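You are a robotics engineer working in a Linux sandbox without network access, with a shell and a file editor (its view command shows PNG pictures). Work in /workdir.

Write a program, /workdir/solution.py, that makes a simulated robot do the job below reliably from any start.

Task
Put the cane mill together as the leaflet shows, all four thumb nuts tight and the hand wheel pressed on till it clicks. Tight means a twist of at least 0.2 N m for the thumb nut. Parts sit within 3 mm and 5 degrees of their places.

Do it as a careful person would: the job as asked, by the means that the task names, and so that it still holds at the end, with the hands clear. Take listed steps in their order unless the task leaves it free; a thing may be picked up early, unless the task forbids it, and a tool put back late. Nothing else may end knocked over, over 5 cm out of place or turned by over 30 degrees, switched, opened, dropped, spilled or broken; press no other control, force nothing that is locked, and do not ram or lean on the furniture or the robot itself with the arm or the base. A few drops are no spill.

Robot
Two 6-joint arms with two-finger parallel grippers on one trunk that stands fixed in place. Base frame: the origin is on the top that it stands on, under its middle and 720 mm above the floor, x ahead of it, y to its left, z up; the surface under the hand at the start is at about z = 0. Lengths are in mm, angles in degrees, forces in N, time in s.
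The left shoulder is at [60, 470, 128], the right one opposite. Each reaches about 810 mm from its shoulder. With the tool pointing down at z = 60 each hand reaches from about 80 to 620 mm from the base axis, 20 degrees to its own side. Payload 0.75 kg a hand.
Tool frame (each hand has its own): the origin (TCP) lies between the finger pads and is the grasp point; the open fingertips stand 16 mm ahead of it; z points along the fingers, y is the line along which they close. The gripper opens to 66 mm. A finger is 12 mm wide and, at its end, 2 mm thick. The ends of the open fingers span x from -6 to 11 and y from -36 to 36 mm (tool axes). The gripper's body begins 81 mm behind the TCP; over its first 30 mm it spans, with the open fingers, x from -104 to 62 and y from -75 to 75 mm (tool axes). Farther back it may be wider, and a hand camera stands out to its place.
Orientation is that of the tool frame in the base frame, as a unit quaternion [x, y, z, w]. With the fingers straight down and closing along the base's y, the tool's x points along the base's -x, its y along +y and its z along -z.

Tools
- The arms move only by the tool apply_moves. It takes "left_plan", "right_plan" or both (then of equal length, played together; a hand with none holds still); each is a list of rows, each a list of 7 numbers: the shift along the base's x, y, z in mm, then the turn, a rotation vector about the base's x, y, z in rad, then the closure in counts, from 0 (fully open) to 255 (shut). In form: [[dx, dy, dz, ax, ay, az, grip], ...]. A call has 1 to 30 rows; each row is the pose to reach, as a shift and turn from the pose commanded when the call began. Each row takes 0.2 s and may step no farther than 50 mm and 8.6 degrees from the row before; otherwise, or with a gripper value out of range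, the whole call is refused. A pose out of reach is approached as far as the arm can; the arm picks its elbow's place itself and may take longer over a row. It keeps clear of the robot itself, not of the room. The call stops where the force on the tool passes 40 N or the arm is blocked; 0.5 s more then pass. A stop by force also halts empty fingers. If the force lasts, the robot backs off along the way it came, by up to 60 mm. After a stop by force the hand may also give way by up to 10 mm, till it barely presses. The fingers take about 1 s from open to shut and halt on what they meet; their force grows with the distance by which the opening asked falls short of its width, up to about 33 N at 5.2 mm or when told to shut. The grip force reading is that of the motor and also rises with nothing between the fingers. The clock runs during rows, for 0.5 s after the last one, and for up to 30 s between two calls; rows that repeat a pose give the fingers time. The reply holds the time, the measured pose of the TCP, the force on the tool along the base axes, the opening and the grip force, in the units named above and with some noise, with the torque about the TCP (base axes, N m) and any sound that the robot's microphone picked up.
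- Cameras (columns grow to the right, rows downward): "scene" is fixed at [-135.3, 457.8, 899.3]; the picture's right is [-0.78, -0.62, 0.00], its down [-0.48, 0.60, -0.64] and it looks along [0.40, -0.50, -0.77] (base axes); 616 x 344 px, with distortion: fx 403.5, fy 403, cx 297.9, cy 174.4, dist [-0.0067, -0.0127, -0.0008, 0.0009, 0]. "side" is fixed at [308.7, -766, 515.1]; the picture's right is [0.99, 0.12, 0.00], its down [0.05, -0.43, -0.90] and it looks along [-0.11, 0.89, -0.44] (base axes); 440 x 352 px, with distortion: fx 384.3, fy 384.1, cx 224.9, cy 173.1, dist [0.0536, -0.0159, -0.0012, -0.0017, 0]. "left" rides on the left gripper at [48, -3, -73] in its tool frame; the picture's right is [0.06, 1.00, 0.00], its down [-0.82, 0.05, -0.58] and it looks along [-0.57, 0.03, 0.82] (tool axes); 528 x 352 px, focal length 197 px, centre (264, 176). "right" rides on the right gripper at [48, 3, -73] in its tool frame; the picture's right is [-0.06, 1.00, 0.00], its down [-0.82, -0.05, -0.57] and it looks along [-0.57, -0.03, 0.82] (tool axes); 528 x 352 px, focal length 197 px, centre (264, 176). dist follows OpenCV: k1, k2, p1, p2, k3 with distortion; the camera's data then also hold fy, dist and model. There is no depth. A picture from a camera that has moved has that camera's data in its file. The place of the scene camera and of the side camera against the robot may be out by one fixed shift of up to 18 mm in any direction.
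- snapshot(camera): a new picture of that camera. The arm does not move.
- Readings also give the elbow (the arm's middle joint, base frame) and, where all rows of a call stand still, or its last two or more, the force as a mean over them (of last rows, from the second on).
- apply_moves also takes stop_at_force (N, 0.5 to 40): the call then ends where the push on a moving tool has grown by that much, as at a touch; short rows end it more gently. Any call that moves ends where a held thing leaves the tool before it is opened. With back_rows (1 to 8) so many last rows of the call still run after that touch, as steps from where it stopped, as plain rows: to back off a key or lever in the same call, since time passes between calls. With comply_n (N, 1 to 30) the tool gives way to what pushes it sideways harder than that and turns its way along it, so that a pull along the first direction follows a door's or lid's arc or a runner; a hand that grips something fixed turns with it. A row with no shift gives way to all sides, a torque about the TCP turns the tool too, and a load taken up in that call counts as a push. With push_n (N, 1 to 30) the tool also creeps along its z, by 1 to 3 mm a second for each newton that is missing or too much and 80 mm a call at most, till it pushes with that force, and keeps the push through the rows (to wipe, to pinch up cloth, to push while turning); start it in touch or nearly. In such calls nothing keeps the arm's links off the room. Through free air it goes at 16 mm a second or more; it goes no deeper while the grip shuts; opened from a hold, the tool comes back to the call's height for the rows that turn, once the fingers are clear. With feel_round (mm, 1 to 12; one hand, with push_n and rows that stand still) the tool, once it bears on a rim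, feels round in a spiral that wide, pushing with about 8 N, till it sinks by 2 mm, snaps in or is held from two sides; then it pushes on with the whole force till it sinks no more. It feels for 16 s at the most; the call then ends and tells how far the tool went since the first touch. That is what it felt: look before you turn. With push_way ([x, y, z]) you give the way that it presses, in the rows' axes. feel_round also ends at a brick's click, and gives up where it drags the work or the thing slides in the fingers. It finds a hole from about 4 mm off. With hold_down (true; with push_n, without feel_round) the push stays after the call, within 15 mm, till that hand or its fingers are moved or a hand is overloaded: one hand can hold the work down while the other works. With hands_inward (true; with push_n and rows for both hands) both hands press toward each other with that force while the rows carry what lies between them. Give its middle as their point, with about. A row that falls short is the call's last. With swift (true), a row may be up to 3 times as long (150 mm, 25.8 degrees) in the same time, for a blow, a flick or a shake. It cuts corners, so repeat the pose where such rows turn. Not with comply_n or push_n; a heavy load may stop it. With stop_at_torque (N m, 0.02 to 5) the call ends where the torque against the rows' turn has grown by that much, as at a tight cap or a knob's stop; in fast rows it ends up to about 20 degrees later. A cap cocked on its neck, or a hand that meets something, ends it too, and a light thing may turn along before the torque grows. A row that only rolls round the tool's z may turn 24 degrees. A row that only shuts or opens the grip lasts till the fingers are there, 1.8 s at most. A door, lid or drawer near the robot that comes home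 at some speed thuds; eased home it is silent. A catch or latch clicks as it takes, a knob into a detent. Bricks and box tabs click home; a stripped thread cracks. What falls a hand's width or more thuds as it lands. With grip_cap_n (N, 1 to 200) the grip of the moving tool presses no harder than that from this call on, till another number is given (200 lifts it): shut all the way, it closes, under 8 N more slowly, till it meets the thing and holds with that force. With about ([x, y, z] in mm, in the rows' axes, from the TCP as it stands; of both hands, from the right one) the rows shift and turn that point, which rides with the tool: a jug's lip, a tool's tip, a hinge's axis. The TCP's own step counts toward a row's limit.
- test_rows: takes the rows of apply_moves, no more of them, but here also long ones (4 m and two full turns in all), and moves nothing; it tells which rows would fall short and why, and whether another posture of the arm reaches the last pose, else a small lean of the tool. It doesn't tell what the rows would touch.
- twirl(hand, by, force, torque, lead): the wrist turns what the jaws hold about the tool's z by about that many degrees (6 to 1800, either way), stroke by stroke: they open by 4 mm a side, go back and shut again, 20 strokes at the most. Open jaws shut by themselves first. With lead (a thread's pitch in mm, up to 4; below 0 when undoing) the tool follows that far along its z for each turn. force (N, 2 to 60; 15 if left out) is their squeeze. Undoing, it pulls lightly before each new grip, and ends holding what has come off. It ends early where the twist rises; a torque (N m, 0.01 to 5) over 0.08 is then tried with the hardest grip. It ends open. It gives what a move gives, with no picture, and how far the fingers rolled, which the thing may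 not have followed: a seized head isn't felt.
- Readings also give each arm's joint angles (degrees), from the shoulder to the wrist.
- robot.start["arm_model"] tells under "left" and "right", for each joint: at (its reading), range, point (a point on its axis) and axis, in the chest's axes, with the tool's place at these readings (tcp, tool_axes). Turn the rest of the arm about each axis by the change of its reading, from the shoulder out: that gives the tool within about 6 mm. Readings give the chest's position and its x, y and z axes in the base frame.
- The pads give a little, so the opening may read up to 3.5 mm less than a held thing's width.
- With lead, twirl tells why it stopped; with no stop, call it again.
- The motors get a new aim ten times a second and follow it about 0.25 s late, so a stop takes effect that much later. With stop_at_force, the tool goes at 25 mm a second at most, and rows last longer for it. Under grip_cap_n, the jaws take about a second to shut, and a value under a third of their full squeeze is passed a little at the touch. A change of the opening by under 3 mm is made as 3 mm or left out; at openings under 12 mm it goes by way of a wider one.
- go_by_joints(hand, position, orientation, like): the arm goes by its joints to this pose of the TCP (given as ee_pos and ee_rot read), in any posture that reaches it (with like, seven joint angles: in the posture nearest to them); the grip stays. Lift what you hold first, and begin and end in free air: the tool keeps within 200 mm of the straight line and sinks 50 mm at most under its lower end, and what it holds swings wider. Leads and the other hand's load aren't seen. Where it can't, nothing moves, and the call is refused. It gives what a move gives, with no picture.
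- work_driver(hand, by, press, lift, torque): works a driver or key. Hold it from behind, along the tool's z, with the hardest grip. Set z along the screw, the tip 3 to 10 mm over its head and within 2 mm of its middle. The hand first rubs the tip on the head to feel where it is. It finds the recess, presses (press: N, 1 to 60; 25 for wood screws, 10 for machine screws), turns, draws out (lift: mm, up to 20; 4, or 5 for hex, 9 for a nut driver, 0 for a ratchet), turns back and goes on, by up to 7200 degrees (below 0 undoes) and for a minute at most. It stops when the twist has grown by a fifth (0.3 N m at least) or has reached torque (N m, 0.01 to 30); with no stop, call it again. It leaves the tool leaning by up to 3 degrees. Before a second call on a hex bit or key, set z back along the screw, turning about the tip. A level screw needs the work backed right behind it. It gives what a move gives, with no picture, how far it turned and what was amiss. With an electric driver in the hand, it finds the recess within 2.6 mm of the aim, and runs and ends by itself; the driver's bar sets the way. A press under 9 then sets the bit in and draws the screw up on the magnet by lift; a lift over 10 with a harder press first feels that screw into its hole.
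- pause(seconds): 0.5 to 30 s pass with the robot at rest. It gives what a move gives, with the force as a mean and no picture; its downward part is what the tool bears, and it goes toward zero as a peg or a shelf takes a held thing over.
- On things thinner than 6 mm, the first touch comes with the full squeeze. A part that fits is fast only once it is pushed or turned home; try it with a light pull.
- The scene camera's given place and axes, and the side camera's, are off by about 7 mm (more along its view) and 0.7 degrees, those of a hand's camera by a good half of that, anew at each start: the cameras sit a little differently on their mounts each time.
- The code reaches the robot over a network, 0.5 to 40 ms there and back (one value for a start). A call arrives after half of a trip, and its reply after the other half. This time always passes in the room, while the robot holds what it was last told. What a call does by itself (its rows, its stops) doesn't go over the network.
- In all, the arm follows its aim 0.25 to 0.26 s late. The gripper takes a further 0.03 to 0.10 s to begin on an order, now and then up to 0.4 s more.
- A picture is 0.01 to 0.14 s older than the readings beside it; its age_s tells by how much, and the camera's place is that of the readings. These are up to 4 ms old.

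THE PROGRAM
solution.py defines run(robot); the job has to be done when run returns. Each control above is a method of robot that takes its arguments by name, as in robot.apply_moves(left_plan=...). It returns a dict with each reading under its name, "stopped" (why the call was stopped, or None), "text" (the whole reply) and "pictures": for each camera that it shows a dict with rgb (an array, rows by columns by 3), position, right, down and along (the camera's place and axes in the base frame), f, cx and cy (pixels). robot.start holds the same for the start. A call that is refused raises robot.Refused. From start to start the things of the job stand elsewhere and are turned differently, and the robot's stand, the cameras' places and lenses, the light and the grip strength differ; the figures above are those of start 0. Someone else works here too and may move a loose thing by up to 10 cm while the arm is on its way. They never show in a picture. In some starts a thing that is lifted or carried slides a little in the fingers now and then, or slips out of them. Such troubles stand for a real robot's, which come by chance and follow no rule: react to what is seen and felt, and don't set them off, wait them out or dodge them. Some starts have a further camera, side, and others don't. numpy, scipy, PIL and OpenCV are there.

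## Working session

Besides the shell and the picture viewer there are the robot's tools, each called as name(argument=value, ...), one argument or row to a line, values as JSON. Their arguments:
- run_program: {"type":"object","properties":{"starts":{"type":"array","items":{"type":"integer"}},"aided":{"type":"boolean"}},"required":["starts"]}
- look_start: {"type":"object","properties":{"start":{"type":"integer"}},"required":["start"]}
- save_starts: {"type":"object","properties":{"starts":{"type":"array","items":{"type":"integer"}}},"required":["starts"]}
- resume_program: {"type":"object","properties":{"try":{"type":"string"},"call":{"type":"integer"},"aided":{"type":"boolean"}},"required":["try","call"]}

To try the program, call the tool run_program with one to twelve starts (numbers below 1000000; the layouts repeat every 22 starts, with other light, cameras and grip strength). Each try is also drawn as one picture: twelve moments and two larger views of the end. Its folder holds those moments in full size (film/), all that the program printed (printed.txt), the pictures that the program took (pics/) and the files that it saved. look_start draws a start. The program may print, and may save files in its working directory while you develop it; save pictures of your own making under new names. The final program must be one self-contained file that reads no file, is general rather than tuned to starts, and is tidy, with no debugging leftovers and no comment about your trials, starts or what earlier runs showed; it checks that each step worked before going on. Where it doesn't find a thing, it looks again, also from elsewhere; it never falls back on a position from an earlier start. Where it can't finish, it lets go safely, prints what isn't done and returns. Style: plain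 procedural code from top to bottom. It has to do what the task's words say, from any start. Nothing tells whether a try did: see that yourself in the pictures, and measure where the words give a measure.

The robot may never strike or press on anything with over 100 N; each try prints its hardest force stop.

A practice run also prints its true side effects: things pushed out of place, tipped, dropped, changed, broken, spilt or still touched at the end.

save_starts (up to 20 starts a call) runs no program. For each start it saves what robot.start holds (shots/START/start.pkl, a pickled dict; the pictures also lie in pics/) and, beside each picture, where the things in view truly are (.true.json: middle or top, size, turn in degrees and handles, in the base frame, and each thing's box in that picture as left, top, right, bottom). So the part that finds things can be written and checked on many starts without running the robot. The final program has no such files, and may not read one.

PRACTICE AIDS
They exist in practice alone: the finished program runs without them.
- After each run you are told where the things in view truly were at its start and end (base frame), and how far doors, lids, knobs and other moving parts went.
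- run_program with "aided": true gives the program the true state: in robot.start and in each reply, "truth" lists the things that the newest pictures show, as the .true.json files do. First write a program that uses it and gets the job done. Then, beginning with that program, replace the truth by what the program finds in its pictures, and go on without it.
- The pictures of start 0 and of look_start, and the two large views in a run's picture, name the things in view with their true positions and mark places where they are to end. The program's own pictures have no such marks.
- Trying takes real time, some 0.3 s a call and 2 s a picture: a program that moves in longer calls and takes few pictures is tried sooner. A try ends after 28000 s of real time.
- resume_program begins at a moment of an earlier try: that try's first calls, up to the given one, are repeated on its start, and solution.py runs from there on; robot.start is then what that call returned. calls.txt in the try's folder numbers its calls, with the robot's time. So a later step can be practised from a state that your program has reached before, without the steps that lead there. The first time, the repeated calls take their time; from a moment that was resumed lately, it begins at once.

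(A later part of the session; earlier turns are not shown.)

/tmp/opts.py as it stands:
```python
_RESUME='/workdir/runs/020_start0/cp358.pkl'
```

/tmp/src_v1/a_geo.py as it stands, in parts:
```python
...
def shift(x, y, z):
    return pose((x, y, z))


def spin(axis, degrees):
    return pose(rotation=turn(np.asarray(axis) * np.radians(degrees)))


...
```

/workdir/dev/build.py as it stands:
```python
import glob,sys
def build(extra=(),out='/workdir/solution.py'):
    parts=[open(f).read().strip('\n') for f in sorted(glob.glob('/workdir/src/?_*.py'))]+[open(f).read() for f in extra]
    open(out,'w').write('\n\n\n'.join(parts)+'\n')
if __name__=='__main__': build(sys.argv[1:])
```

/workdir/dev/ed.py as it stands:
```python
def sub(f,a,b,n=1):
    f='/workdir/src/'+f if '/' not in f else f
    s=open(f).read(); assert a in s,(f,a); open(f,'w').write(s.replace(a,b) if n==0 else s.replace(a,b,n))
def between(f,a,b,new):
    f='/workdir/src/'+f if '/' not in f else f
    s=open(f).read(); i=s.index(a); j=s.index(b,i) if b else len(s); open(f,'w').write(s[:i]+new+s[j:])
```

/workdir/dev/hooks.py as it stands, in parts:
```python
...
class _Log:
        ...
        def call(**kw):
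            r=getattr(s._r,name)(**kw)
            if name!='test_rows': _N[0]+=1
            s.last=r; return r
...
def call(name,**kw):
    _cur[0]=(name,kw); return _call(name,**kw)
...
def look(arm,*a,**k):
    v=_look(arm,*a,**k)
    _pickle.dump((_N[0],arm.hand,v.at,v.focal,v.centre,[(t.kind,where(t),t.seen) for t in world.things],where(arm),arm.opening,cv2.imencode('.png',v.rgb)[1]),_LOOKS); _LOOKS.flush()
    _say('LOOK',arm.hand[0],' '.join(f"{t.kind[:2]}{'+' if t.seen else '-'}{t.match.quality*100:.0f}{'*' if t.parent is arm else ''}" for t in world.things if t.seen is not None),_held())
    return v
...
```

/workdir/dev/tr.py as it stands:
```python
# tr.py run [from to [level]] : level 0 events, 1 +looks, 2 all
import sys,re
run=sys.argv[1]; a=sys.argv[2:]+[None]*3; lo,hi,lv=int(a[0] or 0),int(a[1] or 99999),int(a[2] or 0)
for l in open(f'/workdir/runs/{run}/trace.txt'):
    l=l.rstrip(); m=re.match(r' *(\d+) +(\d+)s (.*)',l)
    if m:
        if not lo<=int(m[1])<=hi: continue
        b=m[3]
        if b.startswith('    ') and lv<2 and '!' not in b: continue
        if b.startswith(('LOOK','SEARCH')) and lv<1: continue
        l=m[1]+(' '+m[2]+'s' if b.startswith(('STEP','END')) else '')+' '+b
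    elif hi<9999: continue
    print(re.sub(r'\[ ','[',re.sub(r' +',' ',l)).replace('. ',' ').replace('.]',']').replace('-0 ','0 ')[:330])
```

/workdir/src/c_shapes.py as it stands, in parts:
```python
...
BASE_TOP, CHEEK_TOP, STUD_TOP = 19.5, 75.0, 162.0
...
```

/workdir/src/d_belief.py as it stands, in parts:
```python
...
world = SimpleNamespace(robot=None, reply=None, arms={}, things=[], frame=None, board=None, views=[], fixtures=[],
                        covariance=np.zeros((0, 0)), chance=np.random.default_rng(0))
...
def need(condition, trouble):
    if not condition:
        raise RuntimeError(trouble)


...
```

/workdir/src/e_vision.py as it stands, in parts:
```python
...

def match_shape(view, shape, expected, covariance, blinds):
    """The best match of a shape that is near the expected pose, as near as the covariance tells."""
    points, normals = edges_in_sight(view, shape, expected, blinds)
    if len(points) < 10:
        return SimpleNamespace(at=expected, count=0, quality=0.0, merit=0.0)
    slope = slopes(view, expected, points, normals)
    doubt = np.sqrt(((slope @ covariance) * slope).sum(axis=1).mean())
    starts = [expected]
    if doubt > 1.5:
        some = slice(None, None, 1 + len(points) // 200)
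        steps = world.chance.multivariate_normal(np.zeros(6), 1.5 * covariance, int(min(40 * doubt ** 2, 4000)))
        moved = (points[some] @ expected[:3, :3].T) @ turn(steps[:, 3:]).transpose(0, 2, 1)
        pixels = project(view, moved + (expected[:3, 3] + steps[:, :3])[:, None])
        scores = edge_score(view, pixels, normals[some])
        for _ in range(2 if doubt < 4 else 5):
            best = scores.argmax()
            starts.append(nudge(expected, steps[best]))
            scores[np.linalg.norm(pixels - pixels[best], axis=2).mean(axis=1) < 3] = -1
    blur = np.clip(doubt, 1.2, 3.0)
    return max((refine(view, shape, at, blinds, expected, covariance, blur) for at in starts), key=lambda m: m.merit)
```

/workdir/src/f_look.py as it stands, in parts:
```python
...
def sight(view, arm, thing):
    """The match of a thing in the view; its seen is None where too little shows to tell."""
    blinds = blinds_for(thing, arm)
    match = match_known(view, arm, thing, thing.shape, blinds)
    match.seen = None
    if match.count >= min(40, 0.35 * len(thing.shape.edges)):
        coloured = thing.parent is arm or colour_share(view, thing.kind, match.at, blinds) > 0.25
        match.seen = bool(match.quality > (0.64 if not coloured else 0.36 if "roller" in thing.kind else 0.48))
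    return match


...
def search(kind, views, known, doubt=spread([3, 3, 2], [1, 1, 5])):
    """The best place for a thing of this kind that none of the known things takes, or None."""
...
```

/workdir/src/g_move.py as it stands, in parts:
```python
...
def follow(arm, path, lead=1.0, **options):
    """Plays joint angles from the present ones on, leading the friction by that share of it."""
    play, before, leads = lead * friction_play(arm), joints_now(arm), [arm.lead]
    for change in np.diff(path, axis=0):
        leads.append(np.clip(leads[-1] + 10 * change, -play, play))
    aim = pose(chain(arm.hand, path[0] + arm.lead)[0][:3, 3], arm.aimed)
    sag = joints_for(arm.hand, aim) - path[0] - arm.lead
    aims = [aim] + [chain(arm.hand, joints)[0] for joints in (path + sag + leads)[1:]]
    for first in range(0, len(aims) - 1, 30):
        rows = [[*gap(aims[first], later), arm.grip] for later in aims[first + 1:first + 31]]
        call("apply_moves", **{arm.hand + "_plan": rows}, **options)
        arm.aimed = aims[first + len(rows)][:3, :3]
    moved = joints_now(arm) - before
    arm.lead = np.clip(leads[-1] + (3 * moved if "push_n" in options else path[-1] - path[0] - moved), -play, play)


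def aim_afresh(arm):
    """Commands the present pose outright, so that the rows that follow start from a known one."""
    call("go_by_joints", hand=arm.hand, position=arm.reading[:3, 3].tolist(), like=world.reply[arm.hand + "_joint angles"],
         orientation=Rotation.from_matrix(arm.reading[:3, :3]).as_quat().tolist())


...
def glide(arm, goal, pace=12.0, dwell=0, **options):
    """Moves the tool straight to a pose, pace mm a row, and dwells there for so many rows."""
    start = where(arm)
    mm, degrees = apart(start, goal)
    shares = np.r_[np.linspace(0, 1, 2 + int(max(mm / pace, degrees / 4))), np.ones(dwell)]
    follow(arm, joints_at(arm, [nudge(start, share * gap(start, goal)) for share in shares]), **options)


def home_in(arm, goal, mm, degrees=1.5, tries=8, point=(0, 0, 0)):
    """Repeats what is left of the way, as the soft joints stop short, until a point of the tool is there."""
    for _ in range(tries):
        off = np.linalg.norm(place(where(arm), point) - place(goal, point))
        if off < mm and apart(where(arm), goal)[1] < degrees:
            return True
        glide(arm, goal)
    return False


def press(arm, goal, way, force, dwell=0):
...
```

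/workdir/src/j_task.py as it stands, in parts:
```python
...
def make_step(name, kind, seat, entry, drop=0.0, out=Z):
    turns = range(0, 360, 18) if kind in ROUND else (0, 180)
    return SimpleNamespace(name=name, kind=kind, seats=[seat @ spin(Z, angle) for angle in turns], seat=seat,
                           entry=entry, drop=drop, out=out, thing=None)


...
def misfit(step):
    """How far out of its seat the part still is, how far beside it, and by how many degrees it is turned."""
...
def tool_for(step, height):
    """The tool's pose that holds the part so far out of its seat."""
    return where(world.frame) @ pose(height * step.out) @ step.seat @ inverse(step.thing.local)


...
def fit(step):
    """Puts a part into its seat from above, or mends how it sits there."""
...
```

```bash
cd /workdir; cat src/j_task.py src/k_nuts.py src/l_run.py; cat dev/hooks.py dev/mk.sh
```

```text
# ---------------------------------------------------------------- taking and leaving things

def confirm(arm, thing):
    """Looks, and makes sure that the thing is about where it should be."""
    look(arm, thing)
    thing.lost = not thing.seen and thing.parent is None
    need(thing.seen, f"the {thing.kind} isn't seen where it should be")


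def grasp(thing, plan, approach=ABOVE):
    arm, grip = plan.arm, plan.grip

    def over(height):
        return shift(0, 0, height) @ where(thing) @ grip.at

    use(arm)
    set_opening(arm, grip.width + 20)
    travel(arm, over(approach))
    loosen(thing, resting_doubt(thing.kind, 3, 3))
    confirm(arm, thing)
    home_in(arm, over(22), 3, tries=4)
    confirm(arm, thing)
    need(np.isfinite(crowding(arm, over(0), 22 * Z, arm.opening - 4, obstacles(but=thing))),
         f"there is no room for the fingers round the {thing.kind}")
    home_in(arm, over(8), 2.5, tries=4, point=PINCH)
    home_in(arm, over(0), 1.8, point=PINCH)
    set_opening(arm, 0)
    need(max(grip.width - 4, 0.6) < arm.opening < grip.width + 3, f"the fingers missed the {thing.kind}")
    thing.grip = grip
    attach(thing, arm, spread(1.5, 2.5))


def pick_up(thing, plan):
    grasp(thing, plan)
    glide(plan.arm, shift(0, 0, ABOVE) @ where(plan.arm))
    confirm(plan.arm, thing)


def let_go(thing, parent, at, away):
    """Opens the fingers and backs off; the thing should then have about that pose on that parent."""
    arm = thing.parent
    set_opening(arm, arm.opening + 12)
    attach(thing, parent, spread([2.5, 2.5, 3], 2) if parent else resting_doubt(thing.kind, 4, 4))
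    thing.local = at
    retreat(arm, away)
    look(arm, thing)


def set_down(thing, goal):
    arm = thing.parent

    def over(height):
        return shift(0, 0, height) @ goal @ inverse(thing.local)

    travel(arm, over(ABOVE))
    look(arm)
    for height, mm in ((20, 3), (8, 2.5), (0, 2)):
        home_in(arm, over(height), mm, tries=4, point=thing.local[:3, 3])
    let_go(thing, None, settled(thing.kind, where(thing)), ABOVE * Z)


# ---------------------------------------------------------------- putting parts in their seats
# A seat is a pose in the frame's axes. A part goes in against the direction out, over the last
# entry mm; one that is let go drop mm short slides home by itself.

def make_step(name, kind, seat, entry, drop=0.0, out=Z):
    turns = range(0, 360, 18) if kind in ROUND else (0, 180)
    return SimpleNamespace(name=name, kind=kind, seats=[seat @ spin(Z, angle) for angle in turns], seat=seat,
                           entry=entry, drop=drop, out=out, thing=None)


ROUND = ("short roller", "long roller", "nut", "wheel")
THREAD_TOP, COVER_TOP, PITCH = 155.0, 144.2, 1.25
PAN = make_step("juice pan", "pan", shift(0, 0, BASE_TOP), 143)
SHORT_ROLLER = make_step("short roller", "short roller", shift(0, 0, CHEEK_TOP) @ spin(X, -90), 108)
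BLOCKS = [make_step(hand + " block", "block", shift(0, 40 * SIDE[hand], CHEEK_TOP), 87, 4) for hand in HANDS[::-1]]
LONG_ROLLER = make_step("long roller", "long roller", shift(0, 0, 117) @ spin(X, -90), 66)
SADDLES = [make_step(hand + " saddle", "saddle", shift(0, 40 * SIDE[hand], 117), 45, 10) for hand in HANDS]
COVER = make_step("cover", "cover", shift(0, 0, 141), 21)
NUTS = [make_step(f"thumb nut {1 + index}", "nut", shift(*STUDS[stud], THREAD_TOP), STUD_TOP - THREAD_TOP)
        for index, stud in enumerate((0, 3, 1, 2))]
WHEEL = make_step("hand wheel", "wheel", shift(0, -59.8, 117) @ spin(X, 90), 20, out=-Y)


def on_frame(thing):
    return inverse(where(world.frame)) @ where(thing)


def misfit(step):
    """How far out of its seat the part still is, how far beside it, and by how many degrees it is turned."""
    off = gap(step.seat, on_frame(step.thing))
    if step.kind in ROUND:
        off[3:] = np.arccos(np.clip(step.seat[:3, 2] @ on_frame(step.thing)[:3, 2], -1, 1)) * X
    height = off[:3] @ step.out
    return height, np.linalg.norm(off[:3] - height * step.out), np.degrees(np.linalg.norm(off[3:]))


def way_out(step):
    return where(world.frame)[:3, :3] @ step.out


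def tool_for(step, height):
    """The tool's pose that holds the part so far out of its seat."""
    return where(world.frame) @ pose(height * step.out) @ step.seat @ inverse(step.thing.local)


def fetch(step):
    """Picks the part up in a grip that lets it go to its seat; where there is none, by way of another spot."""
    frame = where(world.frame)
    goals = [frame @ pose(step.drop * step.out) @ seat for seat in step.seats]
    away = (step.entry + 15 - step.drop) * way_out(step)
    step.thing = thing = step.thing or min((thing for thing in world.things if thing.kind == step.kind and not thing.parent),
                                           key=lambda thing: apart(where(thing), goals[0])[0])
    plan = plan_carry(thing, where(thing), goals, GRIPS[step.kind], away)
    if plan is None:
        stopover = plan_stopover(thing, goals, GRIPS[step.kind], away)
        need(stopover, f"no hand can take the {step.kind}")
        pick_up(thing, stopover)
        set_down(thing, stopover.goal)
        plan = plan_carry(thing, where(thing), goals, GRIPS[step.kind], away)
        need(plan, f"no hand can bring the {step.kind} to its seat")
    step.seat = pose(-step.drop * step.out) @ inverse(frame) @ plan.goal
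    pick_up(thing, plan)


def enter(step):
    """Brings the part before its seat. One with holes is pressed on lightly until it has found the studs."""
    arm, point = step.thing.parent, step.thing.local[:3, 3]
    travel(arm, tool_for(step, step.entry + 16))
    loosen(world.frame, resting_doubt("frame", 1, 0.5))
    confirm(arm, step.thing)
    world.frame.lost = world.frame.seen is False
    need(not world.frame.lost, "the frame isn't where it was")
    home_in(arm, tool_for(step, step.entry + 8), 2.5, tries=5, point=point)
    look(arm)
    if step.kind not in ("pan", "short roller", "long roller"):
        depth, before = step.entry - (10 if step is WHEEL else 4.5), np.inf
        for _ in range(18):
            height = misfit(step)[0]
            if height > depth:
                advance = 3 if height < before - 0.7 else 1
                press(arm, tool_for(step, max(height - advance, depth - 1)), -way_out(step), 5)
            before = height
        look(arm)
        need(misfit(step)[0] < depth + 1.5 and misfit(step)[1] < 3.5, f"the {step.kind} doesn't go on")


def lower(step):
    arm = step.thing.parent
    for _ in range(24):
        left = misfit(step)[0] - step.drop
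        if left > 1.5:
            glide(arm, tool_for(step, step.drop + left - min(left, max(14 if left > 20 else 0, 0.6 * left + 1))))
    look(arm)
    if step.kind in ("pan", "short roller", "long roller"):
        for _ in range(6):
            if misfit(step)[1] > 1.2:
                glide(arm, tool_for(step, 0.5))
    need(misfit(step)[0] < step.drop + 4 and misfit(step)[1] < 5, f"the {step.kind} doesn't go down")


def fit(step):
    """Puts a part into its seat from above, or mends how it sits there."""
    if step.thing and step.thing.parent is world.frame:
        grasp(step.thing, step, ABOVE + step.entry)
    else:
        if not (step.thing and step.thing.parent):
            fetch(step)
        enter(step)
    step.arm, step.grip = step.thing.parent, step.thing.grip
    if step.kind != "nut":
        lower(step)
    height = misfit(step)[0]
    let_go(step.thing, world.frame, step.seat, max(step.entry + 12 - height, 35) * Z)
    if not step.thing.seen:
        look_over(where(step.thing)[:3, 3], 1)
    height, beside, degrees = misfit(step)
    need(step.thing.seen, f"the {step.kind} isn't seen in its seat")
    need(height < 4 and beside < 2.4 and degrees < (8 if step.kind == "nut" else 4), f"the {step.kind} doesn't sit right")
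# ---------------------------------------------------------------- the thumb nuts

NUT_OPENING, NUT_GRIP_HEIGHT, TIGHT = 39.0, 18.5, 0.2


def spindle(arm):
    return np.degrees(joints_now(arm)[5])


def over_nut(arm, step, angle, height=0.0):
    """The tool's pose upright on the nut's axis, with the last joint at that angle."""
    z = np.clip(on_frame(step.thing)[2, 3], COVER_TOP, STUD_TOP) + NUT_GRIP_HEIGHT + height
    tool = where(world.frame) @ shift(*step.seat[:2, 3], z) @ DOWN
    return tool @ spin(Z, angle - np.degrees(joints_at(arm, tool)[5]))


def plan_strokes(step):
    """The hand that best turns the nut, and the widest span of its last joint that has room."""
    arm = min(world.arms.values(), key=lambda arm: strain_along(arm, over_nut(arm, step, 0), 30 * Z))
    others, spans = obstacles(but=step.thing), [[]]
    for angle in range(-150, 151, 10):
        if np.isfinite(crowding(arm, over_nut(arm, step, angle), 10 * Z, NUT_OPENING, others)):
            spans[-1].append(angle)
        else:
            spans.append([])
    span = max(spans, key=len)
    need(len(span) > 6, "there is no room to turn the nut")
    return arm, span[0], span[-1]


def grip_nut(arm, step, angle):
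    """Turns the open fingers to that angle, centres them on the nut and shuts them."""
    roll(arm, angle - spindle(arm))
    loosen(step.thing, spread([0.5, 0.5, 1.0], 1))
    look(arm, step.thing)
    home_in(arm, over_nut(arm, step, spindle(arm)), 2.0, 2.0, tries=6)
    set_opening(arm, 0)
    need(22 < arm.opening < 28, "the fingers missed the nut")


def twist(arm):
    """Turns on in a few small steps. The torque then borne by the wrist, with its own friction."""
    torques = []
    for _ in range(4):
        roll(arm, 3)
        torques.append(-np.dot(world.reply[arm.hand + "_moment"], arm.reading[:3, 2]))
    return np.median(torques[1:])


def tighten(step):
    """Runs the nut down stroke by stroke, until the hardest grip can't turn it further."""
    arm, first, last = plan_strokes(step)
    use(arm)
    set_opening(arm, NUT_OPENING)
    travel(arm, over_nut(arm, step, first, 35))
    aim_afresh(arm)
    friction = twist(arm)
    confirm(arm, step.thing)
    home_in(arm, over_nut(arm, step, spindle(arm), 14), 2.5, 2.0, tries=4)
    angle, torque, seated = first, 0.0, on_frame(step.thing)[2, 3] < COVER_TOP + 2
    for _ in range(3 + 5400 // (last - first)):
        grip_nut(arm, step, angle)
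        if seated:
            torque = twist(arm) - friction
        if torque < TIGHT:
            stroke = last - spindle(arm)
            seated = not roll(arm, stroke, PITCH * stroke / 360, stop_at_torque=0.15)
            step.thing.local = shift(0, 0, -PITCH * (spindle(arm) - angle) / 360) @ step.thing.local
        set_opening(arm, NUT_OPENING)
        if torque >= TIGHT:
            break
    retreat(arm, 35 * Z)
    look(arm, step.thing)
    need(torque >= TIGHT, "the nut doesn't get tight")
    need(on_frame(step.thing)[2, 3] < COVER_TOP + 3, "the nut binds before it is down")


# ---------------------------------------------------------------- the hand wheel

GEAR_FACE = 62.4


def back_roller(arm):
    """Sets the shut fingertips against the gear at the long roller's far end."""
    def behind(distance, angle):
        end = on_frame(LONG_ROLLER.thing)[1, 3] + GEAR_FACE
        return where(world.frame) @ shift(0, end + distance, 117) @ spin(X, 90) @ spin(Z, angle) @ shift(-PINCH[0], 0, -16)

    away, others = -45 * way_out(WHEEL), obstacles(arm)
    angle = min(range(0, 360, 15), key=lambda angle: strain_along(arm, behind(13, angle), away * [1, 1, 0])
                + crowding(arm, behind(13, angle), away, 0, others))
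    set_opening(arm, 40)
    travel(arm, behind(50, angle))
    look(arm, LONG_ROLLER.thing)
    set_opening(arm, 0)
    home_in(arm, behind(15, angle), 3, tries=4)
    home_in(arm, behind(2, angle), 3, tries=4)


def fit_wheel(step):
    """Slides the wheel onto the long roller and squeezes it home between the two hands."""
    if not (step.thing and step.thing.parent):
        fetch(step)
    arm = step.thing.parent
    other = next(other for other in world.arms.values() if other is not arm)
    enter(step)
    back_roller(other)
    clicked = False
    for force in (6, 16, 24, 27, 30, 30):
        if not clicked:
            rows = {hand + "_plan": [[0, 0, 0, 0, 0, 0, 255]] * 8 for hand in HANDS}
            text = call("apply_moves", **rows, push_n=force, hands_inward=True)["text"]
            clicked = any(sound in text.partition("heard:")[2] for sound in ("snap", "click"))
    aim_afresh(other)
    aim_afresh(arm)
    retreat(other, -45 * way_out(step))
    loosen(world.frame, resting_doubt("frame", 2, 1))
    look(arm)
    need(clicked, "the wheel doesn't click home")
    for _ in range(8):
        if abs(misfit(step)[0]) > 1:
            glide(arm, tool_for(step, 0))
    let_go(step.thing, world.frame, on_frame(step.thing), 50 * way_out(step))
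# ---------------------------------------------------------------- the job

JOB = ([(fit, step) for step in (PAN, SHORT_ROLLER, *BLOCKS, LONG_ROLLER, *SADDLES, COVER)]
       + [(action, step) for step in NUTS for action in (fit, tighten)]
       + [(tighten, step) for step in NUTS] + [(fit_wheel, WHEEL)])


def recover(step):
    """Gets the hands clear of the work, and finds what has gone missing."""
    for arm in world.arms.values():
        if apart(where(arm), rest_pose(arm))[0] < 40:
            continue
        level = abs(where(arm)[2, 2]) < 0.4
        if not held_by(arm):
            set_opening(arm, min(arm.opening + 12, 66))
            retreat(arm, -45 * where(arm)[:3, 2] if level else 45 * Z)
        elif misfit(step)[1] < 15 and misfit(step)[0] < step.entry + 10:
            retreat(arm, (step.entry + 16 - misfit(step)[0]) * way_out(step))
    for thing in [thing for thing in world.things if thing.lost]:
        find_again(thing)


def carry_out(action, step):
    for tries_left in range(5, -1, -1):
        try:
            return action(step)
        except (RuntimeError, world.robot.Refused) as trouble:
            need(tries_left, str(trouble))
            print(f"{step.name}: {trouble}; trying again")
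            recover(step)


def run(robot):
    world.robot, world.reply = robot, robot.start
    for hand in HANDS:
        add_arm(hand, robot.start)
    for arm in world.arms.values():
        x, y, z = arm.reading[:3, 3]
        glide(arm, pose([min(x, 240), y, max(z, 250)], arm.reading[:3, :3]), 25)
    for arm in world.arms.values():
        park(arm)
        aim_afresh(arm)
    survey()
    assemble()


def assemble():
    while JOB:
        carry_out(*JOB[0])
        JOB.pop(0)
    for arm in world.arms.values():
        park(arm)
import pickle as _pickle, time as _time, sys as _sys, os as _os
np.set_printoptions(precision=1, suppress=True, linewidth=200)
_N=[0]; _T0=_time.time(); _OUT=open('trace.txt','w'); _LOOKS=open('looks.pkl','wb')
def _say(*a): print(f'{_N[0]:4d} {_time.time()-_T0:4.0f}s',*a,file=_OUT,flush=True)
def _rel(t):
    T=inverse(where(world.frame))@where(t)
    if t.kind in('nut','wheel') or 'roller' in t.kind: return f'{T[:3,3]} ax{np.degrees(T[:3,2])}'
    return f'{T[:3,3]} t{np.degrees(T[:2,2])} y{(np.degrees(np.arctan2(T[1,0],T[0,0]))+90)%180-90:.1f}'
def _held():
    return ' '.join(f'{t.kind[:2]}{_rel(t)}' for t in world.things if is_arm(t.parent))
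class _Log:
    def __init__(s,robot): s._r=robot; s.start=robot.start; s.Refused=robot.Refused
    def __getattr__(s,name):
        def call(**kw):
            r=getattr(s._r,name)(**kw)
            if name!='test_rows': _N[0]+=1
            s.last=r; return r
        return call
_KEYS=('clock','left','right','chest','stops so far')
_take=take_readings; _cur=[None]
def take_readings(r):
    _take(r); name,kw=_cur[0]; hs=[h for h in HANDS if h+'_plan' in kw or kw.get('hand')==h]
    opts={k:v for k,v in kw.items() if not k.endswith('_plan') and k not in('push_way','position','like','orientation','hand')}
    notes=[l for l in r['text'].split('\n') if not l.startswith(_KEYS) and l!=r['stopped']]
    st=(r['stopped'] or '').replace('; the commanded pose is now the measured one','')
    for h in hs or HANDS[:1]:
        rows=kw.get(h+'_plan',[[0]*7]); a=world.arms[h]
        _say('   ',name[:5] if name!='apply_moves' else '',h[0],len(rows),np.array(rows[-1][:3],float),'F',np.round(r[h+'_wrist_force']).astype(int),'w',a.opening,' '.join(f'{k[:7]}={v}' for k,v in opts.items()),_held() or where(a)[:3,3],'!' if (st and 'grew' not in st) or notes else '',st,' | '.join(notes))
_call=call
def call(name,**kw):
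    _cur[0]=(name,kw); return _call(name,**kw)
_look=look
def look(arm,*a,**k):
    v=_look(arm,*a,**k)
    _pickle.dump((_N[0],arm.hand,v.at,v.focal,v.centre,[(t.kind,where(t),t.seen) for t in world.things],where(arm),arm.opening,cv2.imencode('.png',v.rgb)[1]),_LOOKS); _LOOKS.flush()
    _say('LOOK',arm.hand[0],' '.join(f"{t.kind[:2]}{'+' if t.seen else '-'}{t.match.quality*100:.0f}{'*' if t.parent is arm else ''}" for t in world.things if t.seen is not None),_held())
    return v
def _wrap(name,show=lambda r,a:''):
    if name not in globals(): return
    f=globals()[name]
    def g(*a,**k):
        t=_time.time(); r=f(*a,**k); _say(name.upper(),f'{_time.time()-t:.1f}s',show(r,a)); return r
    globals()[name]=g
def _plan(p,a): return p and f"{p.arm.hand} cost {p.cost:.1f} grip {p.grip.cost:.1f} z{(p.goal@p.grip.at)[:3,2]*57.3} goal {p.goal[:3,3]}"
_wrap('plan_stopover',_plan)
_wrap('search',lambda r,a:f'{a[0]} '+(f'{r.quality:.2f} {r.at[:3,3]} {r.at[:3,2]}' if r else 'none'))
_wrap('pick_up',lambda r,a:f'{r} {a[0].kind} {_plan(a[1],0)} slip {gap(inverse(a[1].grip.at),a[0].local)*[1,1,1,57.3,57.3,57.3]}')
_wrap('let_go',lambda r,a:f'{a[0].kind} {a[0].seen} {_rel(a[0])} frame {where(world.frame)[:3,3]}')
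_wrap('twist',lambda r,a:'%.2f'%r)
_wrap('plan_strokes',lambda r,a:f'{r[0].hand} {r[1:]}')
_wrap('find_again',lambda r,a:f'{a[0].kind} {where(a[0])[:3,3]} {_rel(a[0])}')
_ALL=[PAN,SHORT_ROLLER,*BLOCKS,LONG_ROLLER,*SADDLES,COVER,*NUTS,WHEEL]; _NJOB=len(JOB)
def _checkpoint():
    keep={k:v for k,v in vars(world).items() if k not in('robot','views','reply')}
    for t in world.things: t.match=None
    _pickle.dump((keep,[{k:v for k,v in vars(s).items() if k in('thing','seat','arm','grip')} for s in _ALL],_N[0],_NJOB-len(JOB)),open(f'cp{_N[0]}.pkl','wb'))
_carry_out=carry_out
def carry_out(action,step):
    _checkpoint(); _say('STEP',action.__name__,step.name)
    if globals().get('_STOP')==step.name: raise SystemExit
    r=_carry_out(action,step)
    if action.__name__!='fit': _say('DONE',_rel(step.thing))
    return r
_recover=recover
def recover(*a):
    _say('TROUBLE',str(_sys.exc_info()[1]).replace('; the commanded pose is now the measured one','')); return _recover(*a)
_run=run
def run(robot):
    robot=_Log(robot)
    try:
        if globals().get('_RESUME'):
            keep,steps,_N[0],*done=_pickle.load(open(_RESUME,'rb')); vars(world).update(keep); world.robot=robot; world.reply=robot.start
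            for s,t in zip(_ALL,steps): vars(s).update(t if done else {'thing':t})
            del JOB[:done[0] if done else sum(t is not None for t in steps)]
            for t in world.things: t.shape=SHAPES[t.kind]; t.lost=False
            for a in world.arms.values():
                if not hasattr(a,'aimed'): aim_afresh(a)
            assemble()
        else: _run(robot)
        _checkpoint()
    except SystemExit: pass
    except Exception:
        import traceback; e=_sys.exc_info(); _say('ERROR',repr(e[1]),[f'{f.name}:{f.lineno}' for f in traceback.extract_tb(e[2]) if f.name!='g'])
    _say('END')
#!/bin/bash
# usage: mk.sh [checkpoint|-] [stop step]
cd /workdir; : > /tmp/opts.py
[ -n "$1" ] && [ "$1" != - ] && echo "_RESUME='/workdir/runs/$1'" >> /tmp/opts.py
[ -n "$2" ] && echo "_STOP='$2'" >> /tmp/opts.py
python3 dev/build.py dev/hooks.py /tmp/opts.py $3 && python3 -m py_compile solution.py && rm -rf __pycache__
```

```bash
cd /workdir; ls runs | tail -20; python3 - <<'E'
import re,glob,numpy as np
for run in ['020_start0','027_start0','028_start1','028_start3']:
    F=[]
    for l in open(f'runs/{run}/trace.txt'):
        m=re.search(r'F \[([^\]]*)\]',l)
        if m and 'push_n' not in l: F.append(np.linalg.norm([float(x) for x in m.group(1).split()]))
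    F=np.array(F); print(run,len(F),np.percentile(F,[50,90,97,99,100]).round(1))
E
python3 dev/tr.py 020_start0 33 110 2 | cut -c1-170
```

```text
017_start0
018_start0
019_start0
020_start0
021_start0
022_start0
023_start0
024_start0
025_start0
026_start0
027_start0
028_start1
028_start2
028_start3
028_start4
028_start5
028_start6
029_start0
030_start0
031_start0
020_start0 169 [ 5.  15.2 17.7 25.5 34.1]
027_start0 610 [ 6.7 11.6 12.7 13.9 17.5]
028_start1 67 [ 5.7 11.9 17.1 24.5 38.1]
028_start3 58 [ 5.9 13.  15.7 26.4 38.7]
```

```bash
cd /workdir; head -5 runs/020_start0/trace.txt; grep -n "F \[" runs/020_start0/trace.txt | awk '{print}' | sed -n 1,70p | cut -c1-150
```

```text
 127    0s STEP right block
 128    0s      l 1 [0. 0. 0.] F [-5 10 -4] w 36.3  [272.4  -2.6 222.9]   
 129    2s      l 23 [  57.2  237.6 -137.2] F [-2  2  1] w 36.3  [329.5 237.1  93.2]   
 130    3s LOOK l bo+81 lo+59 bl+81 bl+73 
 131    4s      l 2 [  1.3  -4.5 -25.3] F [1 0 3] w 36.3  [335.3 233.1  72.2]   
2: 128    0s      l 1 [0. 0. 0.] F [-5 10 -4] w 36.3  [272.4  -2.6 222.9]   
3: 129    2s      l 23 [  57.2  237.6 -137.2] F [-2  2  1] w 36.3  [329.5 237.1  93.2]   
5: 131    4s      l 2 [  1.3  -4.5 -25.3] F [1 0 3] w 36.3  [335.3 233.1  72.2]   
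6: 132    4s      l 1 [-2.9 -0.2  4.5] F [ 3 -3 -1] w 36.3  [332.2 234.   69.7]   
7: 133    4s      l 1 [-0.2 -0.7  3. ] F [ 3 -4 -1] w 36.3  [331.8 233.7  71.9]   
9: 135    5s      l 2 [ -1.6   1.3 -20.1] F [2 1 2] w 36.3  [331.2 234.6  57.5]   
10: 136    6s      l 1 [-0.9  0.  -8.7] F [1 0 2] w 36.3  [331.1 234.4  48.7]   
11: 137    6s      l 1 [ 4.3 -5.5 11.2] F [ 2  1 -3] w 36.3  [332.5 232.9  50.7]   
12: 138    7s      l 1 [0. 0. 0.] F [ 0  0 -1] w 14.9  [332.7 232.5  51. ]   
13: 139    7s      l 5 [ 1.   1.2 50.9] F [ 0  1 -4] w 14.9  bl[ 34.9 235.8  47.1] t[ 0.2 -0.1] y-0.2   
16: 141   11s      l 30 [ -60.9 -261.2  152.9] F [-1  6 -2] w 14.9  bl[ -5.8 -33.2 202.7] t[1.  1.2] y-2.1   
17: 142   12s      l 2 [  6.  -13.5 -31.7] F [-1  9 -3] w 14.9  bl[  0.7 -44.6 172.3] t[ 0.3 -0.2] y-0.1   
19: 144   13s      l 1 [-1.5  5.8 -3.2] F [  4 -13   6] w 14.9  bl[  1.3 -43.3 163.1] t[-0.4 -0.4] y-0.3   
20: 145   14s      l 1 [2.6 6.1 5.6] F [  4 -11   0] w 14.9  bl[ -0.6 -39.  162.7] t[-0.2 -0.9] y0.3   
21: 146   15s      l 1 [ 0.8 -1.1  8.5] F [ 0 -2 -4] w 14.9  bl[ -3.  -39.  168.5] t[ 0.5 -0.1] y0.4   
22: 147   15s      l 1 [  3.3  -3.7 -15.6] F [0 0 1] w 14.9  bl[ -0.7 -41.6 168.7] t[0.1 0.5] y0.0   
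24: 149   17s      l 1 [-0.   5.8  7.8] F [  3 -18   3] w 14.9 push_n=5 bl[ -0.7 -39.2 159.3] t[ 0.2 -0.7] y-0.2   
25: 150   18s      l 1 [ 0.2 -0.4 -2.4] F [  3 -16   3] w 14.9 push_n=5 bl[ -0.5 -39.2 156.5] t[-0.3  0.4] y0.0   
26: 151   19s      l 4 [  1.   -1.1 -52.7] F [  1 -11   3] w 14.9  bl[ -0.8 -39.9 114.8] t[-0.2  0.9] y-0.2   
27: 152   20s      l 2 [  0.1   1.7 -29.5] F [ 0 -6  5] w 14.9  bl[ -0.7 -39.5  95.4] t[-0.1  0.7] y-0.1   
28: 153   21s      l 1 [ -1.1   1.7 -17.4] F [ 2 -8  5] w 14.9  bl[ -0.8 -39.3  79. ] t[ 0.1 -0.2] y-0.1   
30: 155   23s      l 1 [0. 0. 0.] F [-1 -1  2] w 27.1  bl[  0.3 -32.9  72.2] t[-0.6 -1.8] y0.9   
31: 156   24s      l 2 [ 0.1  1.6 27.7] F [ 0 -6 -7] w 27.9  [280.2 -33.  131.4]   
32: 157   26s      l 3 [ 1.9  0.1 26.8] F [-1 -1 -5] w 27.7  [279.7 -33.3 160.9]   
33: 158   27s      l 5 [ 2.4 -1.9 42.3] F [-4 14 -5] w 26.9  [285.9 -32.6 216.7]   
37: 160   29s      l 1 [0. 0. 0.] F [-2  6 -1] w 35.9  [287.  -33.7 217.1]   
38: 161   31s      l 30 [-13.7 356.6 -88. ] F [0 1 2] w 35.9  [273.4 325.7 136.6]   
39: 162   32s      l 8 [ 33.1 -33.1 -40.7] F [0 0 2] w 35.9  [306.6 295.6  96.2]   
41: 164   33s      l 2 [ -1.8  -4.7 -24.3] F [0 0 3] w 35.9  [305.4 289.8  70.7]   
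42: 165   33s      l 1 [ 6.7 -0.4  9.6] F [ 0 -1 -4] w 35.9  [305.9 290.   71.4]   
43: 166   33s      l 1 [ 1.7 -0.3  3.2] F [ 0 -1 -4] w 35.9  [308.1 288.6  75.3]   
45: 168   34s      l 2 [ -4.    4.2 -22.3] F [ 0 -1  3] w 35.9  [309.4 289.5  61. ]   
46: 169   35s      l 1 [-2.2  0.5 -9.7] F [0 0 3] w 35.9  [306.4 289.7  51.8]   
47: 170   35s      l 1 [ 4.3 -2.5  3.8] F [-5  2  0] w 35.9  [307.2 290.5  51. ]   
48: 171   35s      l 1 [-0.5 -3.7  5.8] F [ 0  0 -4] w 35.9  [308.5 289.6  52.5]   
49: 172   36s      l 1 [0. 0. 0.] F [1 0 0] w 15.3  [308.8 289.4  52.9]   
50: 173   37s      l 5 [ 1.1  0.4 51.5] F [ 0  0 -5] w 15.3  bl[ 36.1 290.4  51.3] t[-0.  -0.1] y0.3   
53: 175   40s      l 20 [ -54.8 -249.6  120.9] F [-1  3  0] w 15.3  bl[  2.1  36.5 176.9] t[-0.6  0.1] y0.1   
55: 177   42s      l 1 [  2.1   5.7 -14.8] F [0 1 2] w 15.3  bl[  1.4  38.7 164. ] t[ 0.  -0.5] y0.1   
56: 178   42s      l 1 [-1.7  2.5  9.1] F [ 2 -9  2] w 15.3  bl[ -0.1  40.5 162.9] t[ 0.6 -1. ] y-0.2   
57: 179   43s      l 1 [-4.1 -1.5  5.9] F [  6 -10   3] w 15.3  bl[ -0.   39.9 166.8] t[ 0.2 -0.2] y-0.4   
59: 181   44s      l 1 [-0.2  0.4 -3.8] F [  5 -10   2] w 15.3 push_n=5 bl[ -0.9  40.1 160.5] t[0. 0.] y-0.0   
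60: 182   45s      l 1 [ 5.7  1.1 -7.6] F [ 2 -5  2] w 15.3 push_n=5 bl[  0.4  40.2 157.1] t[-0.1  0.1] y0.3   
61: 183   45s      l 1 [-1.6 -5.5 -4.1] F [-3  7 -3] w 15.3 push_n=5 bl[  0.9  39.8 152.9] t[-0.1 -0.2] y0.2   
62: 184   47s      l 4 [ -3.4   2.7 -47.3] F [-1  2 34] w 15.5  bl[  1.   37.7 141.2] t[-1.8  3. ] y-0.3   
63: 185   49s      l 4 [  2.8   2.2 -37.7] F [1 0 4] w 15.3  bl[ 0.1 41.3 76.3] t[ 1.2 -2.2] y0.0   
65: 187   51s      l 1 [0. 0. 0.] F [-1 -2  2] w 27.3  bl[-3.4 42.3 75.9] t[ 2.2 -2.9] y0.1   
66: 188   52s      l 2 [-0.   0.3 15.7] F [-1  3 -3] w 27.3  [256.1  45.4 133. ]   
67: 189   52s      l 3 [ 1.  -1.1 29.9] F [ 0 -1 -3] w 27.3  [257.   42.9 154.3]   
68: 190   53s      l 6 [ 1.  -1.5 52.7] F [-4  9 -3] w 27.3  [257.8  42.5 219. ]   
72: 192   54s      l 1 [0. 0. 0.] F [-3  9 -5] w 58.4  [258.5  41.7 219.6]   
73: 193   56s      l 21 [ -57.   202.5 -127. ] F [-1  0  2] w 58.4  [201.1 244.1 101. ]   
75: 195   57s      l 3 [  2.9  -5.5 -31.6] F [ 0 -1  2] w 58.4  [204.1 238.5  69.7]   
76: 196   57s      l 1 [-0.7  1.9 -2.4] F [0 0 3] w 58.4  [202.9 240.8  66.9]   
78: 198   58s      l 2 [ -2.6  -0.9 -14.4] F [0 0 2] w 58.4  [203.  241.   52.6]   
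79: 199   58s      l 1 [-0.2  0.1 -7.9] F [2 0 3] w 58.4  [203.5 241.3  44. ]   
80: 200   59s      l 1 [ 4.1 -3.6  5.5] F [-3  2  0] w 58.4  [203.4 241.   44.5]   
81: 201   59s      l 1 [0. 0. 0.] F [-2  1  0] w 37.4  [204.  239.8  44.8]   
82: 202   60s      l 5 [ 0.4  0.2 52.2] F [  1  -1 -10] w 37.4  lo[-81.5 235.4  67.1] ax[-0.5 57.3  1. ]   
85: 204   64s      l 22 [  60.9 -241.   125.2] F [ 0  1 -2] w 37.4  lo[ -0.1  -5.9 192.4] ax[ 0.3 57.3 -0.2]   
87: 206   65s      l 1 [ 3.   7.6 -2.6] F [  5 -15  -3] w 37.4  lo[ -0.7  -2.2 173.3] ax[ 0.4 57.3  1.5]   
88: 207   66s      l 2 [ 1.   1.8 18.7] F [ 0 -3 -9] w 37.4  lo[  1.2  -1.3 188.1] ax[-0.4 57.3  0.3]   
89: 208   66s      l 1 [-5.3  0.2  0.9] F [  5 -16  -2] w 37.4  lo[  1.3  -0.1 194. ] ax[-0.2 57.3 -0.7]   
90: 209   66s      l 1 [ -0.8  -1.2 -16.2] F [ 0  1 -6] w 37.4  lo[ -0.3   1.1 189.1] ax[ 0.4 57.3  0. ]   
92: 211   68s      l 4 [ -1.4   2.4 -32.9] F [  5 -14  -4] w 37.4  lo[ -0.8   3.3 144.1] ax[ 0.4 57.3  0.5]   
93: 212   69s      l 2 [ -0.2  -1.2 -33. ] F [ 2 -3 -1] w 37.4  lo[ -2.9   2.9 126.7] ax[-0.3 57.3  0.3]   
94: 213   70s      l 1 [  5.    2.2 -12.2] F [ 1 -1 -2] w 37.4  lo[ -0.9   3.5 118. ] ax[-0.1 57.3  0.1]   
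96: 215   72s      l 1 [0. 0. 0.] F [-2  4  0] w 49.4  lo[ -1.4   5.  118. ] ax[ 0.1 57.3 -0.1]   
97: 216   72s      l 1 [-0.5  1.5 26.7] F [ 0  0 -4] w 49.4  [266.7   9.8 152.7]   
98: 217   72s      l 2 [-3.2 -3.8  6.9] F [-4  9 -2] w 49.4  [266.9   8.6 173.1]   
```

```bash
cd /workdir/dev; cat ed.py; cat > /tmp/e1.py <<'E'
from ed import *
sub('g_move','''        call("apply_moves", **{arm.hand + "_plan": rows}, **options)
        arm.aimed''','''        if call("apply_moves", **{arm.hand + "_plan": rows}, **options)["stopped"]:
            return
        arm.aimed''')
sub('g_move','''        glide(arm, goal)
    return False
''','''        glide(arm, goal)
        need(np.linalg.norm(world.reply[arm.hand + "_wrist_force"]) < 26, "the hand meets something")
    return False
''')
sub('e_vision','''def match_shape(''','''def match_shape(''')
sub('f_look','''    if match.count >= min(40, 0.35 * len(thing.shape.edges)):''','''    if match.count >= min(18 if thing.parent is arm else 40, 0.35 * len(thing.shape.edges)):''')
between('j_task','def lower(step):','def fit(step):','''def descend(step, height):
    """Takes the part down to that height over its seat, in short stretches that end at a touch."""
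    for _ in range(12):
        left = misfit(step)[0] - height
        if left > 1.5:
            stretch = min(left, 30, 0.6 * left + 1 if left < 20 else left - 6)
            glide(step.thing.parent, tool_for(step, height + left - stretch), stop_at_force=16)


def lower(step):
    """Takes the part down to its seat. One that goes between the cheeks is lined up again just above them."""
    arm = step.thing.parent
    if step.gate and misfit(step)[0] > step.gate:
        descend(step, step.gate)
        look(arm)
        home_in(arm, tool_for(step, step.gate), 1.8, tries=6, point=step.thing.local[:3, 3])
    descend(step, step.drop)
    look(arm)
    for _ in range(6 if step.gate else 0):
        if misfit(step)[1] > 1.2:
            glide(arm, tool_for(step, 0.5))
    need(misfit(step)[0] < step.drop + 4 and misfit(step)[1] < 5, f"the {step.kind} doesn't go down")


''')
sub('j_task','''def make_step(name, kind, seat, entry, drop=0.0, out=Z):''','''def make_step(name, kind, seat, entry, drop=0.0, gate=None, out=Z):''')
sub('j_task','''entry=entry, drop=drop, out=out, thing=None)''','''entry=entry, drop=drop, gate=gate, out=out, thing=None)''')
sub('j_task','''shift(0, 0, BASE_TOP), 143)''','''shift(0, 0, BASE_TOP), 143, gate=63)''')
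sub('j_task','''spin(X, -90), 108)''','''spin(X, -90), 108, gate=28)''')
sub('j_task','''spin(X, -90), 66)''','''spin(X, -90), 66, gate=28)''')
sub('j_task','''    if step.kind not in ("pan", "short roller", "long roller"):
        depth''','''    if not step.gate:
        depth''')
sub('l_run','''            continue
        level''','''            continue
        aim_afresh(arm)
        level''')
E
python3 /tmp/e1.py; cd ..; dev/mk.sh - && echo built
```

```text
def sub(f,a,b,n=1):
    f='/workdir/src/'+f if '/' not in f else f
    s=open(f).read(); assert a in s,(f,a); open(f,'w').write(s.replace(a,b) if n==0 else s.replace(a,b,n))
def between(f,a,b,new):
    f='/workdir/src/'+f if '/' not in f else f
    s=open(f).read(); i=s.index(a); j=s.index(b,i) if b else len(s); open(f,'w').write(s[:i]+new+s[j:])
builtTraceback (most recent call last):
  File "/tmp/e1.py", line 1, in <module>
    from ed import *
ModuleNotFoundError: No module named 'ed'
```

```bash
cd /workdir/dev; cat > ed.py <<'E'
def _p(f): return f if '/' in f else '/workdir/src/'+(f if f.endswith('.py') else f+'.py')
def sub(f,a,b,n=1):
    f=_p(f); s=open(f).read(); assert a in s,(f,a); open(f,'w').write(s.replace(a,b) if n==0 else s.replace(a,b,n))
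def between(f,a,b,new):
    f=_p(f); s=open(f).read(); i=s.index(a); j=s.index(b,i) if b else len(s); open(f,'w').write(s[:i]+new+s[j:])
E
cp ed.py /tmp/ed.py; python3 /tmp/e1.py; cd ..; dev/mk.sh - && echo built; grep -n "gate" src/j_task.py | head -20
```

```text
built
66:def make_step(name, kind, seat, entry, drop=0.0, gate=None, out=Z):
69:                           entry=entry, drop=drop, gate=gate, out=out, thing=None)
74:PAN = make_step("juice pan", "pan", shift(0, 0, BASE_TOP), 143, gate=63)
75:SHORT_ROLLER = make_step("short roller", "short roller", shift(0, 0, CHEEK_TOP) @ spin(X, -90), 108, gate=28)
77:LONG_ROLLER = make_step("long roller", "long roller", shift(0, 0, 117) @ spin(X, -90), 66, gate=28)
136:    if not step.gate:
160:    if step.gate and misfit(step)[0] > step.gate:
161:        descend(step, step.gate)
163:        home_in(arm, tool_for(step, step.gate), 1.8, tries=6, point=step.thing.local[:3, 3])
166:    for _ in range(6 if step.gate else 0):
```

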